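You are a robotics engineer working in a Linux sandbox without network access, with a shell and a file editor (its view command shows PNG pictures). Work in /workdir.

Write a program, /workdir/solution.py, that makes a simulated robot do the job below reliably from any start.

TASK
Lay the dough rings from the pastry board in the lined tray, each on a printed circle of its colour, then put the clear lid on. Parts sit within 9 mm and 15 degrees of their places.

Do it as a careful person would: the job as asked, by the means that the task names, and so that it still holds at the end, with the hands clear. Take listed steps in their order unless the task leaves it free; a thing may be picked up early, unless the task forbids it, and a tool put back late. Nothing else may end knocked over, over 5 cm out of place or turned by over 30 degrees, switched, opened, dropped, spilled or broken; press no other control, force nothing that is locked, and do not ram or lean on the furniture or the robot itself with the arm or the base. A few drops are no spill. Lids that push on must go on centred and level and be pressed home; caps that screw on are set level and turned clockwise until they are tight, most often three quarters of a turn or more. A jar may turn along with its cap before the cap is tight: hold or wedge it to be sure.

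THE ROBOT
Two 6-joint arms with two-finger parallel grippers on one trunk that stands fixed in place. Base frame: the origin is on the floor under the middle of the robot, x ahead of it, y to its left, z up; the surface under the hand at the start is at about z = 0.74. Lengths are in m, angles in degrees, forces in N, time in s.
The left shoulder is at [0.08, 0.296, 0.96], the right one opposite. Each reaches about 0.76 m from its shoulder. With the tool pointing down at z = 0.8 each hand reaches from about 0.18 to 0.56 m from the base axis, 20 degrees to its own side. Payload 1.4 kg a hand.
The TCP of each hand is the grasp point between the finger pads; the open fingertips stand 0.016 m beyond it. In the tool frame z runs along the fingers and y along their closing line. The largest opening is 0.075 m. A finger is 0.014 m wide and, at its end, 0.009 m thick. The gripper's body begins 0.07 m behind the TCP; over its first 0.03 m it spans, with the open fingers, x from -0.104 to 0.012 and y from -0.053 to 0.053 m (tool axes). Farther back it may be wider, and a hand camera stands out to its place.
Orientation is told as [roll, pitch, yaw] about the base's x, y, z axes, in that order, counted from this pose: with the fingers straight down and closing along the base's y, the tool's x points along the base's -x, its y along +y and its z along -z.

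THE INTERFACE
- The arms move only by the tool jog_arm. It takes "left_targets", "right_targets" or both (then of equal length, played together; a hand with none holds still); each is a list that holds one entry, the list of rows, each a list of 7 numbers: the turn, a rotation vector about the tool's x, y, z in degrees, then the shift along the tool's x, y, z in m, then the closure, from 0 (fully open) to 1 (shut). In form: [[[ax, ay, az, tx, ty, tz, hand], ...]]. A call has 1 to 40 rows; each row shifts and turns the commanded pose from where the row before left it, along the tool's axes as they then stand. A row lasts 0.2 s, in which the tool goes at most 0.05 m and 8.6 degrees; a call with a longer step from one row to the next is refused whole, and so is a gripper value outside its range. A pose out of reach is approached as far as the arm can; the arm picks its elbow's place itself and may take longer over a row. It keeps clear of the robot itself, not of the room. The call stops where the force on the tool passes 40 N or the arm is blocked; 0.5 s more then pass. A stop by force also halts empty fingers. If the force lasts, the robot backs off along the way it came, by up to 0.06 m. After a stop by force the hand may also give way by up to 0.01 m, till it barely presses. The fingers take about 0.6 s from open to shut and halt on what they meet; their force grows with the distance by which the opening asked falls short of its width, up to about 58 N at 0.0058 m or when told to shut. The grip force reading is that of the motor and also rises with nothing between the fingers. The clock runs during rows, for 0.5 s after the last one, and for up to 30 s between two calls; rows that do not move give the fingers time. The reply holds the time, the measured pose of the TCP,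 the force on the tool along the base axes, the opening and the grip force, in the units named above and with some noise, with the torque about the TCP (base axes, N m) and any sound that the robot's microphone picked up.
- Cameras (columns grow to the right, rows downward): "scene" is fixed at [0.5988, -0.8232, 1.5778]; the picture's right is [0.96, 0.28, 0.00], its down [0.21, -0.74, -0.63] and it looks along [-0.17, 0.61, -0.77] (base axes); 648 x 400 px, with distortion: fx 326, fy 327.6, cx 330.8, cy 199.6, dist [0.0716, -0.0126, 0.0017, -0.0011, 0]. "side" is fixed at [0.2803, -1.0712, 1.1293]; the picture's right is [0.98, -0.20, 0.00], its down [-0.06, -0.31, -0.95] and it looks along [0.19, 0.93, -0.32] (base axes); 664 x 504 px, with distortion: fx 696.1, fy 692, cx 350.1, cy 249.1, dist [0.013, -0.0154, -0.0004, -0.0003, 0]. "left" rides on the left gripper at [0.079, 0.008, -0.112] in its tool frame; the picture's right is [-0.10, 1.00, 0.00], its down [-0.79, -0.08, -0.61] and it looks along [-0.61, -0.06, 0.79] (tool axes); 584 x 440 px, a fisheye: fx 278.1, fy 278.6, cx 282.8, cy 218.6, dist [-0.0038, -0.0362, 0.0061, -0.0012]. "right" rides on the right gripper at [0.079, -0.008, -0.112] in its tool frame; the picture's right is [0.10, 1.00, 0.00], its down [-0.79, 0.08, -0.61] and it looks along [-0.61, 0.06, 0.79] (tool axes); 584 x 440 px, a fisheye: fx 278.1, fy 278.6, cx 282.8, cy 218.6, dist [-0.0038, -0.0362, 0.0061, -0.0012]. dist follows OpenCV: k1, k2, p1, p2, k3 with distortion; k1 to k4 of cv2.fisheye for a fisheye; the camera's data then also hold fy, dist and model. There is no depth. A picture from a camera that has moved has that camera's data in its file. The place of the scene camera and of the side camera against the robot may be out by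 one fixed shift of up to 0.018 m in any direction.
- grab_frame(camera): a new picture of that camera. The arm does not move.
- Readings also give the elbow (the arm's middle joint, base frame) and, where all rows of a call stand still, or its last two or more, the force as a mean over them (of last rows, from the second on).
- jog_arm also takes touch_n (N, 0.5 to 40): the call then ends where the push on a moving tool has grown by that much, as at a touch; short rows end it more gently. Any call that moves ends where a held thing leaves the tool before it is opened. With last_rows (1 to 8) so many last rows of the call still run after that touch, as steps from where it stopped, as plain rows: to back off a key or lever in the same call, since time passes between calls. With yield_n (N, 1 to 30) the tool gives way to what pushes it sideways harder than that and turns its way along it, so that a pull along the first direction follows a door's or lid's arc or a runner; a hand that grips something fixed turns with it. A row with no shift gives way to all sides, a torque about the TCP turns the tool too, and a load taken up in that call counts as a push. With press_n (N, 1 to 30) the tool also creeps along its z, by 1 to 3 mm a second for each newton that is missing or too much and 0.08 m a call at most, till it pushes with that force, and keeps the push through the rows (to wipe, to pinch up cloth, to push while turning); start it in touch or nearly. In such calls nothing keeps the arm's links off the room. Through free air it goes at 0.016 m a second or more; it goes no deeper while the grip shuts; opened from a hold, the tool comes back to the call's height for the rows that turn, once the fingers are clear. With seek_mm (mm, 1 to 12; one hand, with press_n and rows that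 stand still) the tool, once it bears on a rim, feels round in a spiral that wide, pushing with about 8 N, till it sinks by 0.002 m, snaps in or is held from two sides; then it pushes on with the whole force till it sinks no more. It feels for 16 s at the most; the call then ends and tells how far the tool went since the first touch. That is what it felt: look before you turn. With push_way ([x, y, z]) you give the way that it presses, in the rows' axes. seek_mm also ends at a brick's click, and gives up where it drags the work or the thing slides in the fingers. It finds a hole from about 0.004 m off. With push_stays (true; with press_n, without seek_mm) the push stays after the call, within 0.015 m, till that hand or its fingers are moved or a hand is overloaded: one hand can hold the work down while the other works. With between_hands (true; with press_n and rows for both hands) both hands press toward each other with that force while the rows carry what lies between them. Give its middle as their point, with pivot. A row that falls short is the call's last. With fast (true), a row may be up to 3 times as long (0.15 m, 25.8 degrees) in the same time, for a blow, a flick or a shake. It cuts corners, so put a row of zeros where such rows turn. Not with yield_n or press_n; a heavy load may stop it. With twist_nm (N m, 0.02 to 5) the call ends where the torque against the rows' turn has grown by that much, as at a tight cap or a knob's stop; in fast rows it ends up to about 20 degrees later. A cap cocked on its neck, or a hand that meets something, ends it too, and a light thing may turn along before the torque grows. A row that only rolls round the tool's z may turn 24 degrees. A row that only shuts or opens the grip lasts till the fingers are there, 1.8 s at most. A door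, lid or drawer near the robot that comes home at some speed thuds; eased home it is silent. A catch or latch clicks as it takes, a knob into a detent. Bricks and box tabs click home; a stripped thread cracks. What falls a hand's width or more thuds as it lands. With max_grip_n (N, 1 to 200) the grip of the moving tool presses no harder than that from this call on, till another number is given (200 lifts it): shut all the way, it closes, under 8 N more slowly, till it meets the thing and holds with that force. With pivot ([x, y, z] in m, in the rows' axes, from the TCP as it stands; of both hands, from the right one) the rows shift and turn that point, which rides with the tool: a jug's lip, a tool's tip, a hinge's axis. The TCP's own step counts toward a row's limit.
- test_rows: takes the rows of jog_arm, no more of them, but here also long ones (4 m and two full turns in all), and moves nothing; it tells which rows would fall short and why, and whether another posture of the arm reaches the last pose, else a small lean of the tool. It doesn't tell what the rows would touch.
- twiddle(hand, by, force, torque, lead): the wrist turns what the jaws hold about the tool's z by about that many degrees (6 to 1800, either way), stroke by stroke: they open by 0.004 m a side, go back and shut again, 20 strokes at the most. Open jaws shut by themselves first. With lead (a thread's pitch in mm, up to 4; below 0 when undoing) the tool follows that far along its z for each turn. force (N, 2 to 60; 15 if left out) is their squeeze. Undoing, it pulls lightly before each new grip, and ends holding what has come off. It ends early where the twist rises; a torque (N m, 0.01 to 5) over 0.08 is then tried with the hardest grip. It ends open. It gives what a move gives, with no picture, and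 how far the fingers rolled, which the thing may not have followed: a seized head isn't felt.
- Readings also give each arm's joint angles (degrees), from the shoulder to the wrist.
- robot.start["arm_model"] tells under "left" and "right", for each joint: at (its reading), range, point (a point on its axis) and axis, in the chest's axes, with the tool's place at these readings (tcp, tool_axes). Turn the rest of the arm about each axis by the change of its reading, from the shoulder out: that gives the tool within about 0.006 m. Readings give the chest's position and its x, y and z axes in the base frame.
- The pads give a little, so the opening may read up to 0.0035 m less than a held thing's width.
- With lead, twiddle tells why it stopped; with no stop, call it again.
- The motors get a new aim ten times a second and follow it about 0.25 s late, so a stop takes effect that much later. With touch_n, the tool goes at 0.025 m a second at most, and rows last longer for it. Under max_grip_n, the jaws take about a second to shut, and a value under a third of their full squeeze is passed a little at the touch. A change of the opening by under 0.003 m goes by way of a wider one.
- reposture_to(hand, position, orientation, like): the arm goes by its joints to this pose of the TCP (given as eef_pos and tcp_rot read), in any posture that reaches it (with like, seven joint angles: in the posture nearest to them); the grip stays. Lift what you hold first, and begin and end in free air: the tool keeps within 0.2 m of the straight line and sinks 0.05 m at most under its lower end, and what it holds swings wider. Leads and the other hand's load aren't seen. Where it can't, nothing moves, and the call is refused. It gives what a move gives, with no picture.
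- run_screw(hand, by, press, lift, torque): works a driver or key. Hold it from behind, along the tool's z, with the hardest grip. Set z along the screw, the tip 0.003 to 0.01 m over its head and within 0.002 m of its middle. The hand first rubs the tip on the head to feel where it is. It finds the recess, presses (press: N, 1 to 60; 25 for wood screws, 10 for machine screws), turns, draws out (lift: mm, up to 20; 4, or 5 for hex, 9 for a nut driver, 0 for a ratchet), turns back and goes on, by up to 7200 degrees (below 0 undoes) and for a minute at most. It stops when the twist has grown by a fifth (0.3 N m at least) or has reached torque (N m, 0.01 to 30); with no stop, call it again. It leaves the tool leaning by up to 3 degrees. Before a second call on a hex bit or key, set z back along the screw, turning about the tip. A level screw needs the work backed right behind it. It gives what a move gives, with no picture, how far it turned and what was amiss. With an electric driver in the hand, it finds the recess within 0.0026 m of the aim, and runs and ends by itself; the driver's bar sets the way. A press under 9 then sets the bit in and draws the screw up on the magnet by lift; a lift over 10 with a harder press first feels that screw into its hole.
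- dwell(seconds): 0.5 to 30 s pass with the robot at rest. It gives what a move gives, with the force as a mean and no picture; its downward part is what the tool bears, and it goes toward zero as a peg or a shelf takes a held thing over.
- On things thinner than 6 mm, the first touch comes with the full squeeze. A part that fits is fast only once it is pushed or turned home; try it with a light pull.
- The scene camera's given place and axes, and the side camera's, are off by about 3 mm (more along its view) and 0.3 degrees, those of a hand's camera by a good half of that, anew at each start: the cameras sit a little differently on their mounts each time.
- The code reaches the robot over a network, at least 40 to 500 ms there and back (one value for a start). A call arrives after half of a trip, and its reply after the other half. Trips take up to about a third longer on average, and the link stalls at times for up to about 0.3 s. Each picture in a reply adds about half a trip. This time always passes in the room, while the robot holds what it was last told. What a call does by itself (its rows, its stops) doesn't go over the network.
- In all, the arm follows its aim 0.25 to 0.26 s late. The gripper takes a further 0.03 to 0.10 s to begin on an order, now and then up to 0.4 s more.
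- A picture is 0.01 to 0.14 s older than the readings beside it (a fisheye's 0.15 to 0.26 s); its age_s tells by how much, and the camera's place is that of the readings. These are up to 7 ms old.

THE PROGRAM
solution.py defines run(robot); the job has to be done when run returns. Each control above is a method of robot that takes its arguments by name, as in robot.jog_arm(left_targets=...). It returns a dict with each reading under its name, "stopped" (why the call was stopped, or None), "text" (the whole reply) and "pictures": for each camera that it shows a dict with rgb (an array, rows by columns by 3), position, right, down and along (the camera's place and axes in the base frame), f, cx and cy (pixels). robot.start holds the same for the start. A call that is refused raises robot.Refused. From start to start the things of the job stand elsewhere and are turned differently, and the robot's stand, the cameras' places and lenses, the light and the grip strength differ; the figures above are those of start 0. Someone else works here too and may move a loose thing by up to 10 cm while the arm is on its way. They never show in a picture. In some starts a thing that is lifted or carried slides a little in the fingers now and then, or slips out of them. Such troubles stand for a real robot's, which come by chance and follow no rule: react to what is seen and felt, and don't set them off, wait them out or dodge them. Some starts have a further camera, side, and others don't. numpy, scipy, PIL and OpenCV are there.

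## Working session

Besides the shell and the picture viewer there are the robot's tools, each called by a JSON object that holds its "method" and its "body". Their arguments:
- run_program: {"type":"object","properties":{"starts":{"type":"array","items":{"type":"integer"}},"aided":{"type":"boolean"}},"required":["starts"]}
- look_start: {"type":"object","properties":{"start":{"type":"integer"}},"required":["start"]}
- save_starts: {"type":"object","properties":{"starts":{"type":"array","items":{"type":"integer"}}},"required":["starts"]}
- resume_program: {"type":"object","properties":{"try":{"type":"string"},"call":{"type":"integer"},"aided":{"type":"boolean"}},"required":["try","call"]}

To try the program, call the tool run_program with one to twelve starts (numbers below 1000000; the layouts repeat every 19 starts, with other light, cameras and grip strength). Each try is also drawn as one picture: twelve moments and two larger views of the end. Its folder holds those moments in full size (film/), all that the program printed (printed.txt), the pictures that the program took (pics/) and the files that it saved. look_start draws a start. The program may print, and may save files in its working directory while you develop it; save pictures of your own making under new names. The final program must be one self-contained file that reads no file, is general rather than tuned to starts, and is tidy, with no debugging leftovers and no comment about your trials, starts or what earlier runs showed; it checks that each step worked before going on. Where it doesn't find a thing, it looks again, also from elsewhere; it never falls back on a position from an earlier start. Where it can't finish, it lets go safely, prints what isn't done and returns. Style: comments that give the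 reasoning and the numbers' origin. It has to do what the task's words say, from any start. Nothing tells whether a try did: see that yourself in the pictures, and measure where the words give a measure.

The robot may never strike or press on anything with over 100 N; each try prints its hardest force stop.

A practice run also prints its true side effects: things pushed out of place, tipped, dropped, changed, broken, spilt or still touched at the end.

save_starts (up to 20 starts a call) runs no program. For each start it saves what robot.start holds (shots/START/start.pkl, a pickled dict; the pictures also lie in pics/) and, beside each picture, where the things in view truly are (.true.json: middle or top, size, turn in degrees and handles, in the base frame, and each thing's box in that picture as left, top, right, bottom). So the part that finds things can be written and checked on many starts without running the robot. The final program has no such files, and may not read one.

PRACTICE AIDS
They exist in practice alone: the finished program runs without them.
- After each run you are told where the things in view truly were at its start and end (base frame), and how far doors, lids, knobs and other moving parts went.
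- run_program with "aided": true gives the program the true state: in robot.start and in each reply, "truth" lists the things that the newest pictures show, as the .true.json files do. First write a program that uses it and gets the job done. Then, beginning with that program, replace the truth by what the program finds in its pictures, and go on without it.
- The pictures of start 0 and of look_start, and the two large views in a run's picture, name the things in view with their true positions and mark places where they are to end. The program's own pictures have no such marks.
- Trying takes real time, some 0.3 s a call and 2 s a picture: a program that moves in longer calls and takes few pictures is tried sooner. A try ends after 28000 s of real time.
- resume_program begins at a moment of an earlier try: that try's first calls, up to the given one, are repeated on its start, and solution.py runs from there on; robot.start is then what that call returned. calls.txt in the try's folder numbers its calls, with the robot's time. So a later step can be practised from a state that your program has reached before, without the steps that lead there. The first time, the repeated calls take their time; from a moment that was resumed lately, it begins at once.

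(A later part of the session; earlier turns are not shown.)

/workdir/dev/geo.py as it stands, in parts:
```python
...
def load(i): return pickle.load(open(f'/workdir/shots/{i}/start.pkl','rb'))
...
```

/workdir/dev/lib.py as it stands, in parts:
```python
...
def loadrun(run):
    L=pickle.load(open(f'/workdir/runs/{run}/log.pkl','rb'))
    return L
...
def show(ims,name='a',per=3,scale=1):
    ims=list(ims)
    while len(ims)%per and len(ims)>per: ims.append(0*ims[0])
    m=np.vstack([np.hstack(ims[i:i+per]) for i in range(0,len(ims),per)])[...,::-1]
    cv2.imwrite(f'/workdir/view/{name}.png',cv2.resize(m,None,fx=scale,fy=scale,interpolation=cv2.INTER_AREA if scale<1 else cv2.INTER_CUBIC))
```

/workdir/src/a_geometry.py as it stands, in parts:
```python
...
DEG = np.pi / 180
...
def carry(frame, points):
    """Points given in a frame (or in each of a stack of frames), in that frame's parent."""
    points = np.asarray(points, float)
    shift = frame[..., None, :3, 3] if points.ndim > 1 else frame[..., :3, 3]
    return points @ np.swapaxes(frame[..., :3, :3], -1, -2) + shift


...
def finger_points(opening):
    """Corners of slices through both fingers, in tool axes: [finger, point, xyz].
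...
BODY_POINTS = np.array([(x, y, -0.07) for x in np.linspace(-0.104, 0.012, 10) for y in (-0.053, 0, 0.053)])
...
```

```bash
cd /workdir && sed -n 300,560p src/f_job.py; cat dev/an8.py; cat dev/e5.py
```

```text
        # The grasp, in the lid's axes: the jaws close across the handle, at a tilt that reaches both places.
        grasps = aim(0.013 * UP, heading(np.array([0, np.pi])[:, None], np.arange(0, 37, 4) * DEG)).reshape(-1, 4, 4)
        costs = np.array([sum(reach_cost(self.belief, arm, at @ grasps) for at in (lid, self.lid_seat(lid)))
                          + 3 * grasps[:, 0, 2] ** 2 + (arm.side < 0) for arm in self.arms])
        if costs.min() >= NO_WAY:
            raise Setback("the lid lies out of reach")
        which, grasp = np.unravel_index(costs.argmin(), costs.shape)
        arm, grasp = self.arms[which], grasps[grasp]
        arm.set_opening(0.055)
        self.travel(arm, raised(lid @ grasp, 0.09))
        for height in (0.03, 0.001):
            view = arm.view()
            self.lid_at, lid = lid[:3, 3], view.fit_lid(lid, (0.01, 0.01, 0.004, 0.015, 0.015, 0.05))
            if lid is None:
                raise Setback("the lid is not where it was")
            lid = self.look_through(arm, view, lid)
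            arm.go(raised(lid @ grasp, height), stride=0.012)
        arm.trim(lid @ grasp, across=0.002)
        arm.grip(0, LID_GRIP)
        if not HeldLid.WIDTH[0] < (width := arm.opening) < HeldLid.WIDTH[1]:
            arm.grip(0.055)
            raise Setback(f"the jaws closed to {width:.3f} m, not on the lid's handle")
        self.held, arm.load = HeldLid(arm, lid), LID_WEIGHT

    def seat_lid(self):
        held, arm = self.held, self.held.arm
        clear = LID_LIP + 0.045   # over the tray's rim, for the way across
        for _ in range(2):        # straight up, then level as it is seen to hang
            lid = arm.tool @ held.in_hand
            level = turn(2, np.arctan2(lid[1, 0], lid[0, 0]))
            arm.go(held.tool_for(pose(level, (*lid[:2, 3], TRAY_TOP_Z + clear))), stride=0.012)
            self.look(arm)
        for height in (clear, LID_LIP + 0.018, LID_LIP + 0.004):
            seat = self.lid_seat(lid)
            arm.go(held.tool_for(raised(seat, height)), stride=0.015)
            self.look(arm)
            if self.belief.cell_colours is None:
                arm.go(raised(arm.tool, clear - height), stride=0.012)
                raise Setback("the tray has moved")
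        goal = held.tool_for(self.lid_seat(lid))
        ends = carry(held.in_hand, [(0.1, 0, 0), (-0.1, 0, 0)])
        arm.trim(raised(goal, LID_LIP + 0.003), ends, across=0.002, height=0.005)
        arm.go(goal, stride=0.006, free=False)
        self.lid_tries += 1
        self.let_go(0.008)

    def let_go(self, lower_by):
        """Hand the load's weight over to what lies under it, press lightly, open and draw back."""
        held, arm = self.held, self.held.arm
        arm.load = 0
        arm.go(raised(arm.tool, -lower_by), stride=0.006, free=False)
        arm.grip(held.WIDTH[1] + 0.019)
        self.lose_hold()
        arm.go(raised(arm.tool, 0.07), stride=0.015)

    def lose_hold(self):
        """The hand is empty now; what it held is to be sought under it."""
        under = carry(self.held.arm.tool, self.held.middle)
        if isinstance(self.held, HeldLid):
            self.lid_at = under
        else:
            self.belief.lost_at = under
        self.held.arm.load, self.held = 0, None

    # -- what to do next

    def free_for_ring(self, point, but=None, gap=-0.004):
        return all(np.linalg.norm((self.belief.place(ring) - point)[:2]) > 2 * RING_RADIUS + gap
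                   for ring in self.belief.rings if ring is not but)

    def seat_of(self, cell):
        return self.belief.cells()[cell] + TUBE_HEIGHT * UP

    def spot_on(self, cell):
        """Where to lay a ring on a circle: up to 3 mm off its middle, away from neighbours that lie too near."""
        seat, push = self.seat_of(cell), np.zeros(3)
        for ring in self.belief.rings:
            away = (seat - self.belief.place(ring)) * (1, 1, 0)
            push += unit(away) * max(2 * RING_RADIUS + 0.005 - np.linalg.norm(away), 0)
        return seat + unit(push) * min(np.linalg.norm(push), 0.003)

    def loose_rings(self):
        """Rings that don't lie flat on a circle of their colour.  Of the task's 9 mm, 3 are kept for the
        pictures' errors; for a ring that has been laid three times, half as much."""
        belief, loose = self.belief, []
        for ring in belief.rings:
            off = belief.place(ring) - self.seat_of(belief.cell_colours == ring.colour)
            if np.linalg.norm(off[:, :2], axis=1).min() > (0.006 if ring.layings < 3 else 0.0075) or off[0, 2] > 0.007:
                loose.append(ring)
        return loose

    def cell_for(self, ring):
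        """Its own circle if it lies near one, else the farthest free one of its colour: then the camera,
        which hangs low behind the hand at long reach, passes over empty paper."""
        belief = self.belief
        cells = [cell for cell in np.flatnonzero(belief.cell_colours == ring.colour) if self.free_for_ring(self.seat_of(cell), ring)]
        own = [cell for cell in cells if ring in belief.rings and np.linalg.norm(self.seat_of(cell) - belief.place(ring)) < 0.03]
        return max(own or cells, key=lambda cell: self.seat_of(cell)[0], default=None)

    def resting_places(self, but=None):
        """Flat, free places between the arms where a ring can wait: on the board, or else on the table."""
        places = []
        for x, y in itertools.product(np.arange(0.3, 0.6, 0.035), np.arange(-0.06, 0.25, 0.035)):
            point = np.array([x, y, 0])
            edge = box_distance(point, self.belief.board) if self.belief.board else 1
            if (edge < -0.032 or edge > 0.055) and box_distance(point, self.belief.tray_box()) > 0.06:
                point[2] = self.belief.level_at(point)[0] + TUBE_HEIGHT
                if self.free_for_ring(point, but, gap=0.015):
                    places.append(point)
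        return places

    def plan(self, rings):
        """The best next move with one of these rings, as (cost, ring, function that makes the move), or None."""
        belief, memory = self.belief, {}

        def by_tilt(arm, point, but=None):
            key = arm.side, tuple(point), but
            if key not in memory:
                memory[key] = Grasps(belief, arm, point, but).by_tilt
            return memory[key]

        def onward(costs):
            """For each tilt of taking, the least cost of setting down."""
            return (costs + tilt_change_cost(TILTS, TILTS[:, None])).min(1)

        moves, hard, places = [], [], self.resting_places()
        for ring in rings:
            cell = self.cell_for(ring)
            in_hand = ring not in belief.rings
            near_goal = ring if in_hand or box_distance(belief.place(ring), belief.tray_box()) < 0 else None
            laying = [onward(by_tilt(arm, self.seat_of(cell) + FALLS[1] * UP, near_goal)) if cell is not None else 0 * TILTS for arm in self.arms]
            # Far circles go first, and rings that gave trouble last.
            priority = 3 * ring.failures - (0 if cell is None else 60 * self.seat_of(cell)[0])
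            if in_hand:
                as_held = np.where(np.arange(len(TILTS)) == np.abs(TILTS - self.held.tilt).argmin(), 0, NO_WAY)
                taking = [as_held + NO_WAY * (arm is not self.held.arm) for arm in self.arms]
            else:
                taking = [by_tilt(arm, belief.place(ring), ring) for arm in self.arms]
            for arm, take, lay in zip(self.arms, taking, laying):
                extra = priority + 0.7 * (arm is not self.active)
                if cell is not None and (cost := (take + lay).min()) < NO_WAY:
                    moves.append((cost + extra, ring, partial(self.carry_ring, arm, ring, lay, cell, None)))
                for place in places if take.min() < NO_WAY and (cell is not None or near_goal) else []:
                    rest = onward(by_tilt(arm, place))
                    later = min((by_tilt(other, place) + costs).min() for other, costs in zip(self.arms, laying))
                    if (cost := (take + rest).min() + later) < NO_WAY:
                        cost += RELAY_COST + extra + (place[2] < BOARD_Z + 0.002)
                        moves.append((cost, ring, partial(self.carry_ring, arm, ring, rest, None, place)))
            if not in_hand and cell is not None and np.min(taking) > RELAY_COST:
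                hard.append((ring, priority + 2 * RELAY_COST))
        for ring, extra in hard:   # a draw is mostly followed by a relay; planning one takes long, so only where it may win
            for arm in self.arms:
                far = np.linalg.norm((belief.place(ring) - column_of(arm.side))[:2]) > 0.58
                if far and all(move[0] > extra + 2 for move in moves) and (way := way_to_draw(belief, arm, ring)):
                    moves.append((way[0] + extra, ring, partial(self.draw_nearer, arm, ring, *way[1:])))
        return min(moves, key=lambda move: move[0], default=None)

    def empty_cells(self):
        laid = [self.belief.place(ring) for ring in set(self.belief.rings) - set(self.loose_rings())]
        return [cell for cell in range(len(CELLS)) if all(np.linalg.norm(self.seat_of(cell) - p) > 0.02 for p in laid)]

    def rings_to_lay(self):
        wanted = self.belief.cell_colours[self.empty_cells()]
        return [ring for ring in self.loose_rings() if ring.colour in wanted and ring.failures < 6]

    def step_with_rings(self):
        """Do the next thing for the rings; False if there is nothing more to do for them."""
        belief = self.belief
        if belief.lost_at is not None and not self.held:
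            point, belief.lost_at = belief.lost_at, None
            for swing in (0, 12, -12):
                if not swing or len(belief.rings) < len(CELLS):
                    self.look_at(point, swing)
        elif move := self.plan([self.held.ring] if self.held else self.rings_to_lay()):
            self.inspected = False
            try:
                move[2]()
            except Setback:
                move[1].failures += 1
                raise
        elif self.held:
            self.set_down()
        elif not self.inspected:
            for ahead, swing in ((-0.06, -8), (0.09, 8)):
                self.look_at(belief.cells().mean(0) + (ahead, 0, 0), swing)
            self.inspected = True
        elif self.empty_cells() and self.surveys < 4:
            self.survey()
        else:
            return False
        return True

    def step_with_lid(self):
        """Do the next thing for the lid; False if there is nothing more to do for it."""
        if not self.held:
            lid = self.find_lid()
            if self.belief.cell_colours is None:
                raise Setback("the tray has moved")
            self.lid_is_on = self.lid_sits(lid)
            if self.lid_is_on or self.lid_tries >= 4:
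                return False
            self.take_lid(lid)
        self.seat_lid()
        return True

    def set_down(self):
        """Put the load down right where it is; the soft arm stops with a few newtons on whatever is there."""
        middle = carry(self.held.arm.tool, self.held.middle)
        self.let_go(middle[2] - self.belief.level_at(middle)[0] - TUBE_HEIGHT)

    def recover(self):
        """After a setback: learn whether the hand still holds its load, and lift it clear."""
        arm = self.active or self.arms[0]
        arm.read(arm.robot.dwell(seconds=1))
        if self.held and arm.opening < self.held.WIDTH[0]:
            self.lose_hold()
        attempt(arm.go, *self.rise(arm))

    def work(self):
        """First the rings, then the lid.  Gives what isn't done."""
        undone, stages = {}, [self.step_with_rings, self.step_with_lid]

        def step():
            if self.belief.cell_colours is None:
                self.find_tray()
            elif not stages[0]():
                if stages.pop(0) == self.step_with_rings:
                    undone.update({cell: f"a {COLOURS[self.belief.cell_colours[cell]]} circle has no ring on it"
                                   for cell in self.empty_cells()})

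        setbacks = 0
        for _ in range(MOST_STEPS):
            if stages and setbacks < MOST_SETBACKS:
                setbacks = 0 if attempt(step) else setbacks + 1
                if setbacks:
                    self.recover()
        return list(undone.values()) + ["the rings are not all laid"] * (len(stages) == 2) + ["the lid is not on"] * (not self.lid_is_on)


def attempt(action, *arguments):
    """Whether an action went through; a setback is told."""
    try:
        action(*arguments)
        return True
    except Setback as setback:
        print("Setback:", setback)
        return False


def run(robot):
    job = Job(robot)
    attempt(job.survey)
    undone = job.work()
    if job.held:
        attempt(job.set_down)
    for _ in range(3):   # the hand must end clear, even if its way up is stopped once or twice
        if not job.active or attempt(job.park, job.active):
            break
    print("Not done: " + "; ".join(undone) if undone else "The rings lie on their circles and the lid is on.")
from lib import *
import re,collections
D=[o for r in ('017_start17','017_start14') for o in pickle.load(open(f'/workdir/runs/{r}/probe.pkl','rb'))]
st=pickle.load(open('/workdir/shots/17/start.pkl','rb'))
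kinds=collections.Counter(); OK=[];BAD=[]
for side,P,t in D:
    m=re.search(r'\(row (\d+): (.*?); short',t)
    kinds[m[2] if m else t[:50]]+=1
    if not m:
        if not t.startswith('REF'): OK.append((side,P[-1]))
    elif 'body' in m[2] and int(m[1])>7: k=int(m[1])-1; BAD.append((side,P[k-1],P[k]))
print(kinds,len(OK),len(BAD))
pickle.dump((OK,BAD),open('/tmp/probe.pkl','wb'))
def room(P,X=.168,Z=.857,Z0=.7):
    d=np.stack([P[...,0]-X,np.maximum(P[...,2]-Z,Z0-P[...,2])],-1); return np.linalg.norm(np.maximum(d,0),axis=-1)+np.minimum(d.max(-1),0)
if __name__=='__main__':
  for side,a,b in BAD[:45]:
    cam=np.array([.079,-.008*side,-.112]); Rm=b[:3,:3]
    print(side,(b[:3,3]*1000).round(),round(np.arctan2(-Rm[0,1],Rm[1,1])/DEG),round(np.arctan2(-Rm[2,0],-Rm[2,2])/DEG),'fing %.0f body %.0f cam %.0f'%tuple(1000*room(carry(b,p)).min() for p in (finger_points(.075).reshape(-1,3),BODY_POINTS,cam[None])),(carry(b,cam)*1000).round())

def run(robot):
    job=Job(robot); out=[]; rng=np.random.default_rng(int(robot.start['left_eef_pos'][0]*1e4))
    for arm in job.arms[::-1]:
        job.travel(arm,job.station(arm,30,.30,0,0,.97)); arm.fix_command()
        for k in range(330):
            p=np.array([rng.uniform(.17,.27),rng.uniform(-.05,.42) if arm.side<0 else rng.uniform(-.3,.2),.755])
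            az=np.arctan2(*(p-column_of(arm.side))[1::-1]); yaw=az+rng.uniform(-95,95)*DEG; tilt=rng.uniform(-35,46)*DEG
            T=aim(p,heading(yaw,tilt)); q=inverse(arm.side,T)
            if (np.minimum(q-JOINT_LOW,JOINT_HIGH-q)<2*DEG).any(): continue
            far=pose(T[:3,:3],T[:3,3]+(.12,0,.06)); qf=inverse(arm.side,far)
            if (np.minimum(qf-JOINT_LOW,JOINT_HIGH-qf)<1*DEG).any(): far=raised(T,.16)
            poses=[between(arm.side,arm.command,far,s) for s in np.linspace(0,1,7)]+[pose(T[:3,:3],far[:3,3]+(T[:3,3]-far[:3,3])*s) for s in np.linspace(0,1,31)[1:]]
            rows=[[*map(float,a/DEG),*map(float,b),0.] for a,b in (difference(x,y) for x,y in zip(poses,poses[1:]))]
            try: r=robot._r.test_rows(**{arm.hand+'_targets':[rows]})
            except robot.Refused as e: out.append((arm.side,np.array(poses[1:]),'REF '+str(e))); continue
            out.append((arm.side,np.array(poses[1:]),r['text']))
    pickle.dump(out,open('probe.pkl','wb')); print(len(out)); print(next(o[2] for o in out if 'body' in o[2])[:700]); ROB.truth=None
```

```bash
cd /workdir && cat dev/wrap.py; cat dev/paper.py; cat dev/lib.py | head -80; ls runs | tail -30
```

```text
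# ================= development logging (not part of the final program)
import pickle, time, traceback
LOG=[]; EV=[]
np.set_printoptions(precision=1,suppress=True,linewidth=220)
class Rec:
    def __init__(s,r): s._r=r; s.start=r.start; s.Refused=r.Refused; s.t=0; s.truth=r.start.get('truth'); s.n=0
    def __getattr__(s,n):
        f=getattr(s._r,n)
        def call(**k):
            r=f(**k); s.n+=1; s.t=r.get('time_s',s.t); s.last=r
            if r.get('truth'): s.truth=r['truth']
            LOG.append((n,k,r))
            if s.t>1900: raise SystemExit('time cap')
            return r
        return call
def ev(*a): EV.append(' '.join(['%3d %5.0f'%(ROB.n,ROB.t),*map(str,a)]))
def _patch():
    see,match,pick,lay,trim,follow,chk,grip,plan=Belief.see,Belief.match,Job.pick,Job.lay,Arm.trim,Arm.follow,HeldRing.find_in,Arm.grip,Job.plan
    info={}
    def match2(s,*a):
        r=match(s,*a); info['m']=(len(r),len(a[-1])); return r
    def see2(s,arm,view):
        T0=arm.tool; old={r:s.place(r) for r in s.rings}; info['m']=None
        SNAP.append(dict(n=ROB.n,hand=arm.hand,q=arm.q.copy(),way=arm.last_way.copy(),opening=arm.opening,cam0=view.camera,grey=np.median(arm.greys,0),rings=[(r.colour,s.place(r)) for r in s.rings],clear=np.packbits(view.clear>0)))
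        see(s,arm,view); SNAP[-1].update(cam=view.camera,tool=arm.tool,cells=s.cells(),board=s.board)
        ch=['+%d%s'%(r.colour,(s.place(r)*1000).round()) for r in s.rings if r not in old]+['-%d%s'%(r.colour,(p*1000).round()) for r,p in old.items() if r not in s.rings]+['~%d%s'%(r.colour,(s.place(r)-p)*1000) for r,p in old.items() if r in s.rings and np.linalg.norm(s.place(r)-p)>.003 and len(SNAP)>11]
        ev('  see',arm.hand[0],info['m'],len(s.rings),'T' if s.cell_colours is not None else '-',(arm.tool[:3,3]-T0[:3,3])*1000,*ch)
    def pick2(s,arm,ring,tc):
        g=Grasps(s.belief,arm,s.belief.place(ring),ring); c,R,o=g.best(tc)
        ev('PICK',arm.hand,COLOURS[ring.colour],(s.belief.place(ring)*1000).round(),'cost %.1f'%c,'yaw/tilt',round(np.arctan2(-R[0,1],R[1,1])/DEG),round(np.arctan2(-R[2,0],-R[2,2])/DEG),'open %.0f'%(o*1000)); pick(s,arm,ring,tc); ev('  held',s.held.middle*1000,'%.0f'%(s.held.tilt/DEG))
    def lay2(s,target):
        h=s.held; c,R,o,fl=min([(*Grasps(s.belief,h.arm,target()+f*UP,h.ring).best(tilt_change_cost(TILTS,h.tilt)),f) for f in FALLS],key=lambda w:w[0]+((w[3]-FALLS[0])/.004)**2)
        ev('LAY',(target()*1000).round(),fl,'cost %.1f'%c,'yaw/tilt',round(np.arctan2(-R[0,1],R[1,1])/DEG),round(np.arctan2(-R[2,0],-R[2,2])/DEG),'open %.0f'%(o*1000)); lay(s,target)
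        ev('  laid off',(s.belief.place(h.ring)-target())*1000 if h.ring in s.belief.rings else 'lost')
    def trim2(s,goal,points=(GRASP,),**k):
        m=lambda:(carry(s.tool,np.array(points))-carry(goal,np.array(points))).ravel()*1000
        a=m(); n=ROB.n; r=trim(s,goal,points,**k); ev('  trim',a,'->',m(),ROB.n-n); return r
    def follow2(s,path,free=True):
        q0=s.q.copy(); follow(s,path,free)
        if not len(path): return
        bl=s.belief.state[s.belief.part(s.side)][BACKLASH]
        MOVES.append(dict(n=ROB.n,hand=s.hand,q0=q0,q=s.q.copy(),goal=path[-1],cmd=inverse(s.side,s.command),miss=s.q+bl*s.last_way-path[-1],free=free,rows=len(path),way=s.last_way.copy()))
    def chk2(s,view):
        h=s; m=h.middle.copy(); T=h.arm.tool; c=view.clear; view.clear=np.ones_like(c); f=view.fit_ring(h.ring.colour,carry(T,m),T[:3,:3]@h.axis); view.clear=c
        chk(s,view); ev('  inhand',(carry(np.linalg.inv(T),f[0])*1000,round(f[1],2)) if f else None,'->',h.middle*1000)
    def grip2(s,*a,**k):
        grip(s,*a,**k); ev('  grip',s.opening,ROB.last[s.hand+'_grip_force'],'at',carry(s.tool,GRASP)*1000)
    def plan2(s,rings):
        t=time.process_time(); r=plan(s,rings); ev('plan',len(rings),'%.1fs'%(time.process_time()-t),r and '%.1f'%r[0]); return r
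    Belief.see,Belief.match,Job.pick,Job.lay,Arm.trim,Arm.follow,HeldRing.find_in,Arm.grip,Job.plan=see2,match2,pick2,lay2,trim2,follow2,chk2,grip2,plan2
SNAP=[]; MOVES=[]
_run=run
def run(robot):
    global ROB
    ROB=Rec(robot); _patch()
    try: _run(ROB)
    except SystemExit as e: print('dev stop:',e)
    except Exception: EV.append(traceback.format_exc()); print(traceback.format_exc()[-1500:])
    finally:
        if ROB.truth:
            r=robot.grab_frame(camera='scene'); LOG.append(('grab_frame',{},r)); T=r['truth']; t=[t for t in T if 'tray' in t['name']][0]; t0=[t for t in robot.start['truth'] if 'tray' in t['name']][0]
            C=carry(pose(turn(2,(t['yaw']+90)*DEG),(*t['centre'][:2],.752)),np.c_[CELLS*CELL_PITCH,np.zeros(15)]); o=[]
            for g in T:
                if 'ring' in g['name']:
                    c=COLOURS.index(g['name'].split()[0]); d=(np.array(g['centre'])-C[(2-c)*5:(3-c)*5])*1000; k=np.linalg.norm(d,axis=1).argmin(); o.append(((2-c)*5+k,np.linalg.norm(d[k]),d[k].round().astype(int)))
            o.sort(key=lambda a:a[0]); ev('TRUE',*[f'{k}:{d}' for k,_,d in o]); print('TRUE n',len(o),'worst %.1f'%max(a[1] for a in o),'mean %.1f'%np.mean([a[1] for a in o]),'tray',((np.array(t['centre'])-t0['centre'])*1000)[:2])
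        open('events.txt','w').write('\n'.join(EV)+'\n')
        for n,k,r in LOG:
            for p in r.get('pictures',{}).values(): p['rgb']=cv2.imencode('.png',p['rgb'])[1]
        pickle.dump(dict(start=robot.start,log=LOG,snap=SNAP,moves=MOVES),open('log.pkl','wb'))
_fl=View.fit_lid
def _fl2(s,lid,doubt):
    r=_fl(s,lid,doubt); ev('  fitlid',*((r[:3,3]*1000,Rotation.from_matrix(r[:3,:3]).as_rotvec()/DEG,'change',difference(lid,r)[1]*1000,difference(lid,r)[0]/DEG) if r is not None else ('none',))); return r
View.fit_lid=_fl2
_dn=Job.draw_nearer
def _dn2(s,arm,ring,a,b,op,tip):
    ev('DRAW',arm.hand,s.belief.place(ring)*1000,'to',carry(b,tip)*1000,op,Rotation.from_matrix(a[:3,:3]).as_euler('ZYZ',degrees=True),Rotation.from_matrix(b[:3,:3]).as_euler('ZYZ',degrees=True),s.belief.readings_for(arm.side,a)/DEG)
    _dn(s,arm,ring,a,b,op,tip); ev('  drawn',s.belief.place(ring)*1000 if ring in s.belief.rings else 'lost')
Job.draw_nearer=_dn2
def attempt(action,*a):
    try: action(*a); return True
    except Setback as e: ev('SETBACK',e); print('%.0f'%ROB.t,'Setback:',str(e)[:110]); return False
_ls=Job.lid_sits
def _ls2(s,lid):
    r=_ls(s,lid); a,b=difference(s.lid_seat(lid),lid); ev('LIDSITS',r,b*1000,a/DEG); return r
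Job.lid_sits=_ls2
_sv=Job.survey
def _sv2(s): ev('SURVEY'); _sv(s); ev('  board',s.belief.board,'tray',s.belief.state[TRAY]*1000)
Job.survey=_sv2
_fl3=Job.find_lid
def _fl4(s):
    if not s.lid_tries and s.lid_at is None: ev('OFFS',*[(lambda d:(d[np.linalg.norm(d,axis=1).argmin()]*1000).round().astype(int))(s.belief.place(r)-s.belief.cells()-TUBE_HEIGHT*UP) for r in s.belief.rings])
    return _fl3(s)
Job.find_lid=_fl4
from lib import *
LAY=pickle.load(open('layouts.pkl','rb'))
class R: pass
def board_for(l):
    P=np.array([p for c,p in l['rings']]); on=P[:,2]>.752; best=None
    tx,ty=l['tray'][0][:2]
    for x in np.arange(.25,.65,.004):
        for y in np.arange(ty+.282,ty+.36,.004):
            d=box_distance(P,(np.array([x,y]),0,np.array([.15,.15])))
            s=min((-d[on]).min()+.005,(d[~on]-.026).min(),0.004)-.02*abs(x-(tx-.05))-.02*abs(y-ty-.30)
            if best is None or s>best[0]: best=s,(np.array([x,y]),0.,np.array([.15,.15]))
    return best[1]
def yt(Rm): return round(np.arctan2(-Rm[0,1],Rm[1,1])/DEG),round(np.arctan2(-Rm[2,0],-Rm[2,2])/DEG)
def sim(i,verbose):
    l=LAY[i]; r=R(); r.start=pickle.load(open(f'/workdir/shots/{i}/start.pkl','rb')); job=Job(r); B=job.belief
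    B.cell_colours=np.repeat([2,1,0],5); B.state[TRAY][:3]=*l['tray'][0][:2],(l['tray'][1]+90)*DEG; B.board=board_for(l)
    for c,p in l['rings']: B.add(Ring(c),np.array(p),.001)
    out=[]; 
    for k in range(45):
        t=time.time(); m=job.plan(job.loose_rings())
        if m is None: break
        f=m[2]; ring=m[1]; p=B.place(ring); arm=f.args[0]; job.active=arm
        if f.func.__name__=='draw_nearer':
            q=carry(f.args[3],f.args[5])*(1,1,0)+p[2]*UP; c=way_to_draw(B,arm,ring)[0]
            out.append((c,f'D{arm.hand[0]} {(p[:2]*1000).round()}->{(q[:2]*1000).round()} {c:.1f} {Rotation.from_matrix(f.args[2][:3,:3]).as_euler("ZYZ",degrees=True).round()} {Rotation.from_matrix(f.args[3][:3,:3]).as_euler("ZYZ",degrees=True).round()} op {f.args[4]} q3 {B.readings_for(arm.side,f.args[2])[2]/DEG:.0f} {time.time()-t:.0f}s','D'))
            B.forget(ring)
        else:
            _,_,tc,cell,place=f.args; g=Grasps(B,arm,p,ring); c,Rm,o=g.best(tc); tilt=np.arctan2(-Rm[2,0],-Rm[2,2]); c1=c-tc[np.abs(TILTS-tilt).argmin()]
            B.forget(ring); q=place if cell is None else job.seat_of(cell)
            c2,R2,o2,fl=min([(*Grasps(B,arm,q+f*UP).best(tilt_change_cost(TILTS,tilt)),f) for f in FALLS],key=lambda w:w[0]+((w[3]-FALLS[0])/.004)**2)
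            out.append((max(c1,c2),f'{arm.hand[0]} {(p[:2]*1000).round()} {c1:.1f}{yt(Rm)} q3 {B.readings_for(arm.side,aim(p,Rm))[2]/DEG:.0f} -> {cell} {(q[:2]*1000).round()} {c2:.1f}{yt(R2)} {fl}','R' if cell is None else 'L'))
        B.add(ring,q,.001)
    print(i,''.join(o[2] for o in out),'left',[(B.place(r)[:2]*1000).round() for r in job.loose_rings()],'board',B.board[0])
    for c,s,_ in out:
        if c>verbose or s[0]=='D': print('     ',s)
if __name__=='__main__':
    for i in map(int,sys.argv[2:]): sim(i,float(sys.argv[1]))
import sys,pickle,time,glob
exec(''.join(open(f).read() for f in sorted(glob.glob('/workdir/src/[a-z]_*.py'))))
np.set_printoptions(precision=2,suppress=True,linewidth=220)
def loadrun(run):
    L=pickle.load(open(f'/workdir/runs/{run}/log.pkl','rb'))
    return L
def pic(L,n):
    while L['log'][n-1][0]!='grab_frame': n-=1
    r=L['log'][n-1][2]; p=dict(list(r['pictures'].values())[0]); p['rgb']=cv2.imdecode(p['rgb'],1); return p
def snapview(L,s,final=True):
    p=pic(L,s['n']); v=View(p,s['grey'],s['cam' if final else 'cam0']); v.clear=np.unpackbits(s['clear'])[:v.clear.size].reshape(v.clear.shape).astype(np.float32); v.rgb=p['rgb']; return v
def show(ims,name='a',per=3,scale=1):
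    ims=list(ims)
    while len(ims)%per and len(ims)>per: ims.append(0*ims[0])
    m=np.vstack([np.hstack(ims[i:i+per]) for i in range(0,len(ims),per)])[...,::-1]
    cv2.imwrite(f'/workdir/view/{name}.png',cv2.resize(m,None,fx=scale,fy=scale,interpolation=cv2.INTER_AREA if scale<1 else cv2.INTER_CUBIC))
011_start9
012_start60
012_start61
012_start64
012_start66
012_start67
012_start68
012_start69
012_start74
013_start7
014_start0
014_start16
014_start18
014_start2
015_start0
015_start16
015_start19
015_start35
016_start78
016_start82
016_start83
016_start88
016_start89
016_start90
016_start91
016_start92
016_start93
016_start94
017_start14
017_start17
```

```bash
cd /workdir/dev && cp -r ../src /tmp/src_bak4 && cat > an9.py <<'EOF'
from lib import *
OK,BAD=pickle.load(open('/tmp/probe.pkl','rb'))
import matplotlib; matplotlib.use('Agg'); import matplotlib.pyplot as plt
fig,ax=plt.subplots(1,3,figsize=(16,7))
good=OK+[(s,a) for s,a,b in BAD]
for side,T in good:
    cam=np.array([.079,-.008*side,-.112])
    for a,p in zip(ax,(finger_points(.075).reshape(-1,3),BODY_POINTS,cam[None])):
        P=carry(T,p); a.plot(P[:,0],P[:,2],'.',ms=2 if len(p)>1 else 5,c='g')
for a,t in zip(ax,('fingers','body','lens')):
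    a.set_xlim(.08,.24); a.set_ylim(.73,.93); a.plot([.08,.168,.168],[.857,.857,.73],'k'); a.set_title(t); a.set_aspect('equal'); a.grid()
plt.tight_layout(); plt.savefig('../view/a.png',dpi=80)
EOF
OMP_NUM_THREADS=1 python3 an9.py; ls ../start0/pics
```

```text
000_left.json
000_left.png
000_right.json
000_right.png
000_scene.json
000_scene.png
000_side.json
000_side.pngTraceback (most recent call last):
  File "/workdir/dev/an9.py", line 3, in <module>
    import matplotlib; matplotlib.use('Agg'); import matplotlib.pyplot as plt
    ^^^^^^^^^^^^^^^^^
ModuleNotFoundError: No module named 'matplotlib'
```

View /workdir/view/a.png

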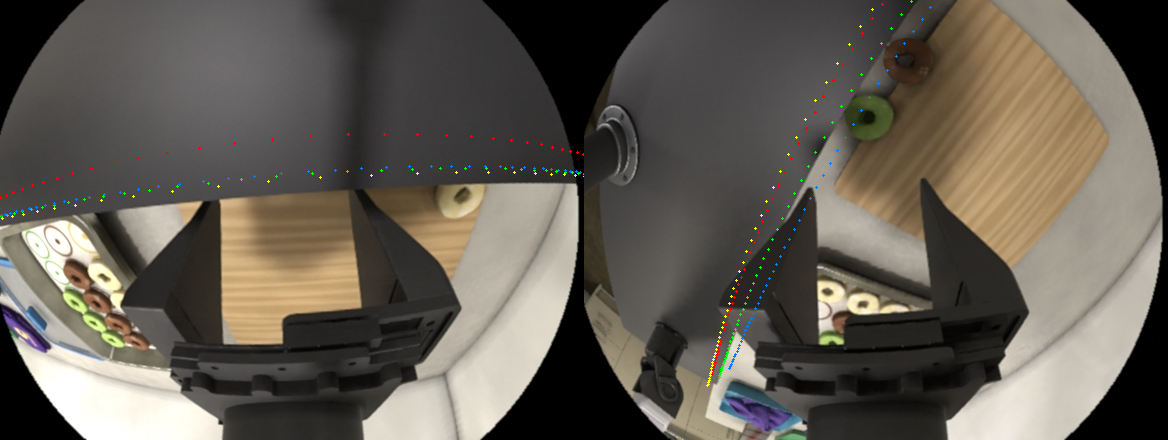

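View /workdir/start0/pics/000_side.png

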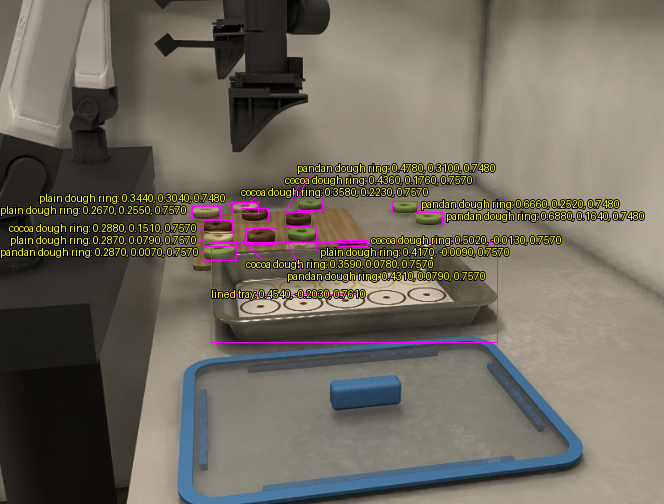

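```bash
cd /workdir/dev && cat > an9.py <<'EOF'
from lib import *
OK,BAD=pickle.load(open('/tmp/probe.pkl','rb'))
good=OK+[(s,a) for s,a,b in BAD]
ims=[np.full((600,480,3),255,np.uint8) for _ in range(3)]
px=lambda x,z:(int((x-.08)*3000),int((.93-z)*3000))
for im in ims:
    for x in np.arange(.08,.241,.02): cv2.line(im,px(x,.73),px(x,.93),(220,220,220)); cv2.putText(im,'%.2f'%x,px(x,.735),0,.4,(0,0,0))
    for z in np.arange(.74,.93,.02): cv2.line(im,px(.08,z),px(.24,z),(220,220,220)); cv2.putText(im,'%.2f'%z,px(.08,z),0,.4,(0,0,0))
    cv2.polylines(im,[np.array([px(.08,.857),px(.168,.857),px(.168,.73)])],False,(0,0,0))
for side,T in good:
    cam=np.array([.079,-.008*side,-.112])
    for im,p in zip(ims,(finger_points(.075).reshape(-1,3),BODY_POINTS,cam[None])):
        for P in carry(T,p): cv2.circle(im,px(P[0],P[2]),1 if len(p)>1 else 2,(0,150,0),-1)
show(ims)
EOF
OMP_NUM_THREADS=1 python3 an9.py
```

```text
(no output)
```

View /workdir/view/a.png

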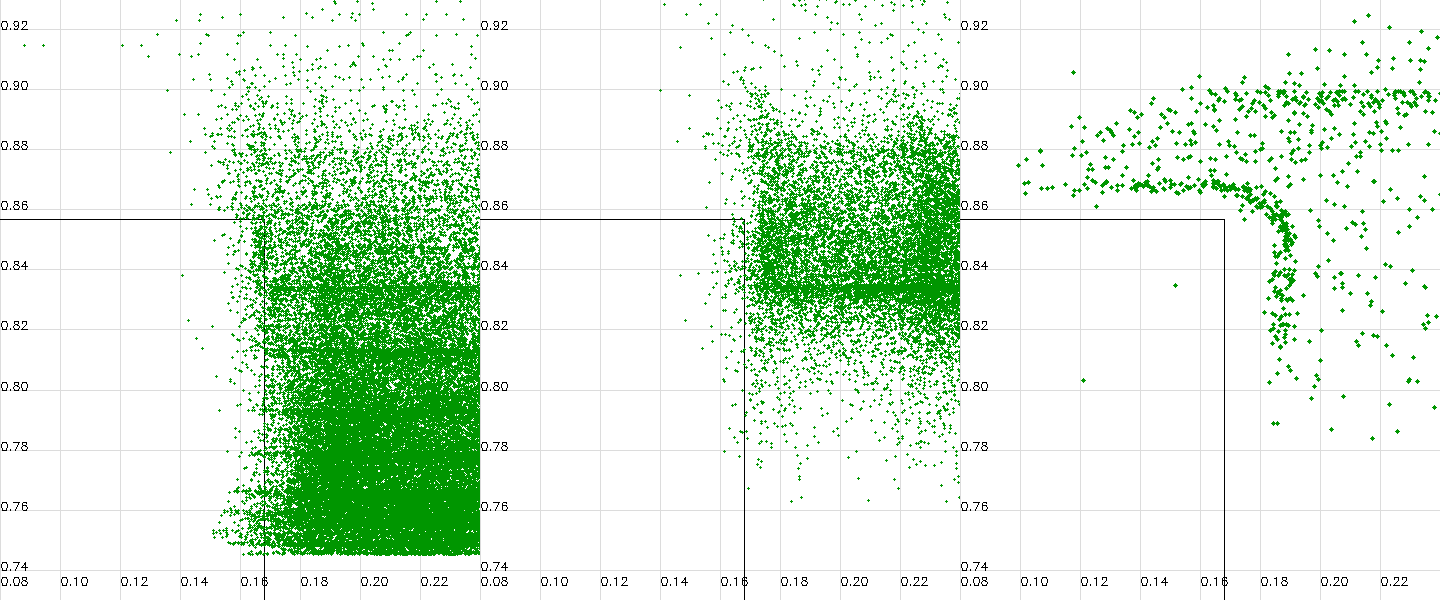

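```bash
cd /workdir/dev && cat > an10.py <<'EOF'
from lib import *
for run in sys.argv[1:]:
    L=loadrun(run); log=L['log']
    for i,(n,k,r) in enumerate(log):
        ks=[x for x in r if 'out of reach' in x]
        if ks:
            hand=[x for x in k if 'targets' in x][0][:-8]; rows=np.array(k[hand+'_targets'][0])
            print(run,i+1,len(rows),r['stopped'],repr(ks[0])[:230],repr(r[ks[0]])[:200],r[hand+'_eef_pos'])
EOF
OMP_NUM_THREADS=1 python3 an10.py 016_start93 016_start90 | cut -c1-520 | head -24; python3 -c "
import pickle,numpy as np
L=pickle.load(open('layouts.pkl','rb'))
for i in range(19): print(i,sorted([(round(p[0],3),round(p[1],3)) for c,p in L[i]['rings']])[:3])"
```

```text
016_start93 220 2 None 'left hand out of reach, approached as far as the arm can' "row 1 (row 1: the arm can't take that pose from this posture; short by 0.0 m and 3.0 degrees)" [0.3309, -0.1788, 0.7625]
016_start93 222 6 None 'left hand out of reach, approached as far as the arm can' "row 5 (row 5: the arm can't take that pose from this posture; short by 0.011 m and 0.0 degrees)" [0.3394, -0.1936, 0.88]
016_start90 210 7 None 'left hand out of reach, approached as far as the arm can' "row 3 (row 3: the arm would meet the robot's body; short by 0.011 m and 0.0 degrees)" [0.2266, 0.1292, 0.8297]
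016_start90 291 7 None 'right hand out of reach, approached as far as the arm can' "row 5 (row 5: the arm would meet the robot's body; short by 0.011 m and 0.0 degrees)" [0.2342, 0.1101, 0.8019]
016_start90 297 7 None 'left hand out of reach, approached as far as the arm can' "row 4 (row 4: the arm would meet the robot's body; short by 0.014 m and 0.0 degrees)" [0.2234, 0.1252, 0.8165]
0 [(0.267, 0.255), (0.287, 0.007), (0.287, 0.079)]
1 [(0.255, 0.316), (0.287, 0.007), (0.287, 0.079)]
2 [(0.387, 0.107), (0.387, 0.179), (0.387, 0.323)]
3 [(0.33, 0.304), (0.337, 0.007), (0.337, 0.079)]
4 [(0.3, 0.233), (0.314, 0.337), (0.337, 0.079)]
5 [(0.301, 0.173), (0.331, 0.312), (0.341, 0.072)]
6 [(0.336, 0.084), (0.358, 0.168), (0.387, 0.323)]
7 [(0.279, -0.01), (0.299, 0.305), (0.315, 0.078)]
8 [(0.337, 0.007), (0.337, 0.079), (0.337, 0.223)]
9 [(0.304, 0.089), (0.309, 0.358), (0.312, -0.011)]
10 [(0.204, 0.297), (0.237, 0.057), (0.237, 0.129)]
11 [(0.374, 0.368), (0.387, 0.107), (0.387, 0.179)]
12 [(0.363, 0.234), (0.366, 0.345), (0.387, 0.007)]
13 [(0.315, 0.166), (0.322, 0.342), (0.337, 0.007)]
14 [(0.229, 0.126), (0.271, 0.336), (0.287, 0.007)]
15 [(0.232, 0.158), (0.243, 0.312), (0.247, -0.005)]
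16 [(0.227, -0.021), (0.228, 0.238), (0.287, 0.079)]
17 [(0.189, 0.116), (0.189, 0.191), (0.237, 0.273)]
18 [(0.246, 0.322), (0.259, -0.006), (0.287, 0.079)]
```

```bash
cd /workdir/dev && grep -n -E "^ ?(21[0-9]|22[0-9]) " ../runs/016_start93/events.txt | cut -c1-220; cat > an11.py <<'EOF'
from lib import *
L=loadrun(sys.argv[1]); log=L['log']
M={m['n']:m for m in L['moves']}
for i in range(int(sys.argv[2]),int(sys.argv[3])):
    n,k,r=log[i-1]
    if n=='grab_frame': continue
    h='left'
    rows=np.array(k.get(h+'_targets',[[[0]*7]])[0])
    print(i,n,len(rows),rows.sum(0)[:3].round(1),(rows.sum(0)[3:6]*1000).round(),r['time_s'],r[h+'_eef_pos'],r[h+'_tcp_rot'],r[h+'_opening'],r[h+'_joint angles'],(M[i]['cmd']/DEG).round(1) if i in M else '')
EOF
OMP_NUM_THREADS=1 python3 an11.py 016_start93 213 226
```

```text
186:211   416   grip 0.0496 6.2 at [314.1 274.8 754.8]
187:211   416   held [-0.6 -0.   6.7] 24
188:211   416 LAY [ 335. -187.  752.] 0.003 cost 3.6 yaw/tilt -37 24 open 60
189:213   421   inhand (array([-1.1,  0.3, 10.2]), np.float64(0.65)) -> [0.3 0.5 8.2]
190:213   421   see l (8, 8) 14 T [ 0.3  0.1 -0.5] ~0[-1.3  1.6  2.5]
191:215   424   inhand (array([-1.6,  0.2, 11.5]), np.float64(0.62)) -> [0.5 0.2 8.4]
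192:215   424   see l (5, 5) 14 T [ 0.  -0.  -0.3]
193:219   431   trim [-0.2  0.1 -4.2] -> [-0.3  0.9 -1.7] 3
194:220   432 SETBACK the left arm stopped: left hand out of reach, approached as far as the arm can
195:222   435 SETBACK the left arm stopped: left hand out of reach, approached as far as the arm can
196:222   435 plan 1 1.1s -11.1
197:222   435 LAY [405.  80. 757.] 0.003 cost 0.5 yaw/tilt -3 24 open 73
198:226   442   inhand None -> [0.5 0.2 8.4]
199:226   442   see l (6, 6) 14 T [-0.   0.7  0. ]
200:228   444   inhand None -> [0.5 0.2 8.4]
201:228   444   see l (0, 0) 14 T [0. 0. 0.]
202:229   446   trim [ 0.9 -0.2  2.1] -> [ 0.9 -0.2  2.1] 0
214 jog_arm 7 [0.  0.1 1.8] [20. -2. 49.] 424.0 [0.3307, -0.1763, 0.7812] [2.3, -20.8, -39.9] 0.0496 [61.7, 66.3, 0.0, 47.5, 47.7, 99.7, 20.6] [ 62.1  67.6  47.8  46.5 100.3  20. ]
216 jog_arm 5 [ 1.3  0.3 -0.6] [ 8. -5. 18.] 426.2 [0.3308, -0.18, 0.76] [1.8, -21.0, -39.8] 0.0496 [61.8, 68.5, 0.0, 48.0, 44.5, 99.3, 20.7] [62.1 69.1 49.4 43.3 99.  20.7]
217 jog_arm 4 [ 0.2 -2.1  0.1] [-21.   3. -29.] 427.6 [0.3318, -0.1797, 0.7612] [1.8, -21.1, -39.8] 0.0496 [61.7, 68.4, 0.0, 47.9, 44.6, 99.4, 20.7] [61.7 66.2 47.6 45.9 99.4 19.9]
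218 jog_arm 4 [ 0.9  0.2 -0.8] [-0. -2. -2.] 429.1 [0.3303, -0.1783, 0.7617] [1.7, -20.4, -39.8] 0.0496 [61.7, 68.5, 0.0, 47.6, 45.5, 99.1, 20.7] [61.6 66.  47.6 45.9 98.5 20.7]
219 jog_arm 4 [-0.2 -1.  -1.4] [-5. -1. -1.] 430.6 [0.3307, -0.1793, 0.7634] [1.5, -20.7, -39.2] 0.0496 [61.7, 68.4, 0.0, 47.4, 45.5, 99.2, 21.2] [61.6 66.  47.1 45.5 99.1 21.9]
220 jog_arm 2 [0. 0. 0.] [0. 0. 0.] 432.0 [0.3309, -0.1788, 0.7625] [1.6, -20.6, -39.3] 0.0598 [61.7, 68.5, 0.0, 47.3, 45.6, 99.2, 21.2] 
221 dwell 1 [0 0 0] [0 0 0] 433.7 [0.331, -0.1789, 0.7626] [1.6, -20.6, -39.3] 0.0598 [61.7, 68.5, 0.0, 47.3, 45.6, 99.2, 21.2] 
222 jog_arm 6 [ 0.9 -2.4 -0.5] [-42.  -0. -87.] 435.3 [0.3394, -0.1936, 0.88] [-0.2, -24.5, -38.6] 0.0598 [61.6, 70.7, 0.0, 16.7, 69.7, 99.1, 21.1] 
223 jog_arm 2 [-0.7  1.8  0.2] [9. 3. 6.] 437.6 [0.3355, -0.1859, 0.8671] [1.0, -21.9, -39.1] 0.0598 [61.6, 72.0, 0.0, 16.6, 71.3, 99.2, 21.1] 
224 reposture_to 1 [0 0 0] [0 0 0] 438.5 [0.3342, -0.1817, 0.8557] [1.7, -20.4, -39.2] 0.0598 [61.5, 72.5, 0.0, 18.0, 71.1, 99.1, 21.1] 
225 jog_arm 13 [-14.9   0.3 -31.9] [ 59. 285.  19.] 441.8 [0.4013, 0.0859, 0.8296] [2.6, -21.6, -5.6] 0.0598 [34.4, 28.3, 0.0, 104.4, 29.4, 102.5, 27.3] [ 34.1  26.7 105.3  28.5 103.1  28.1]
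```

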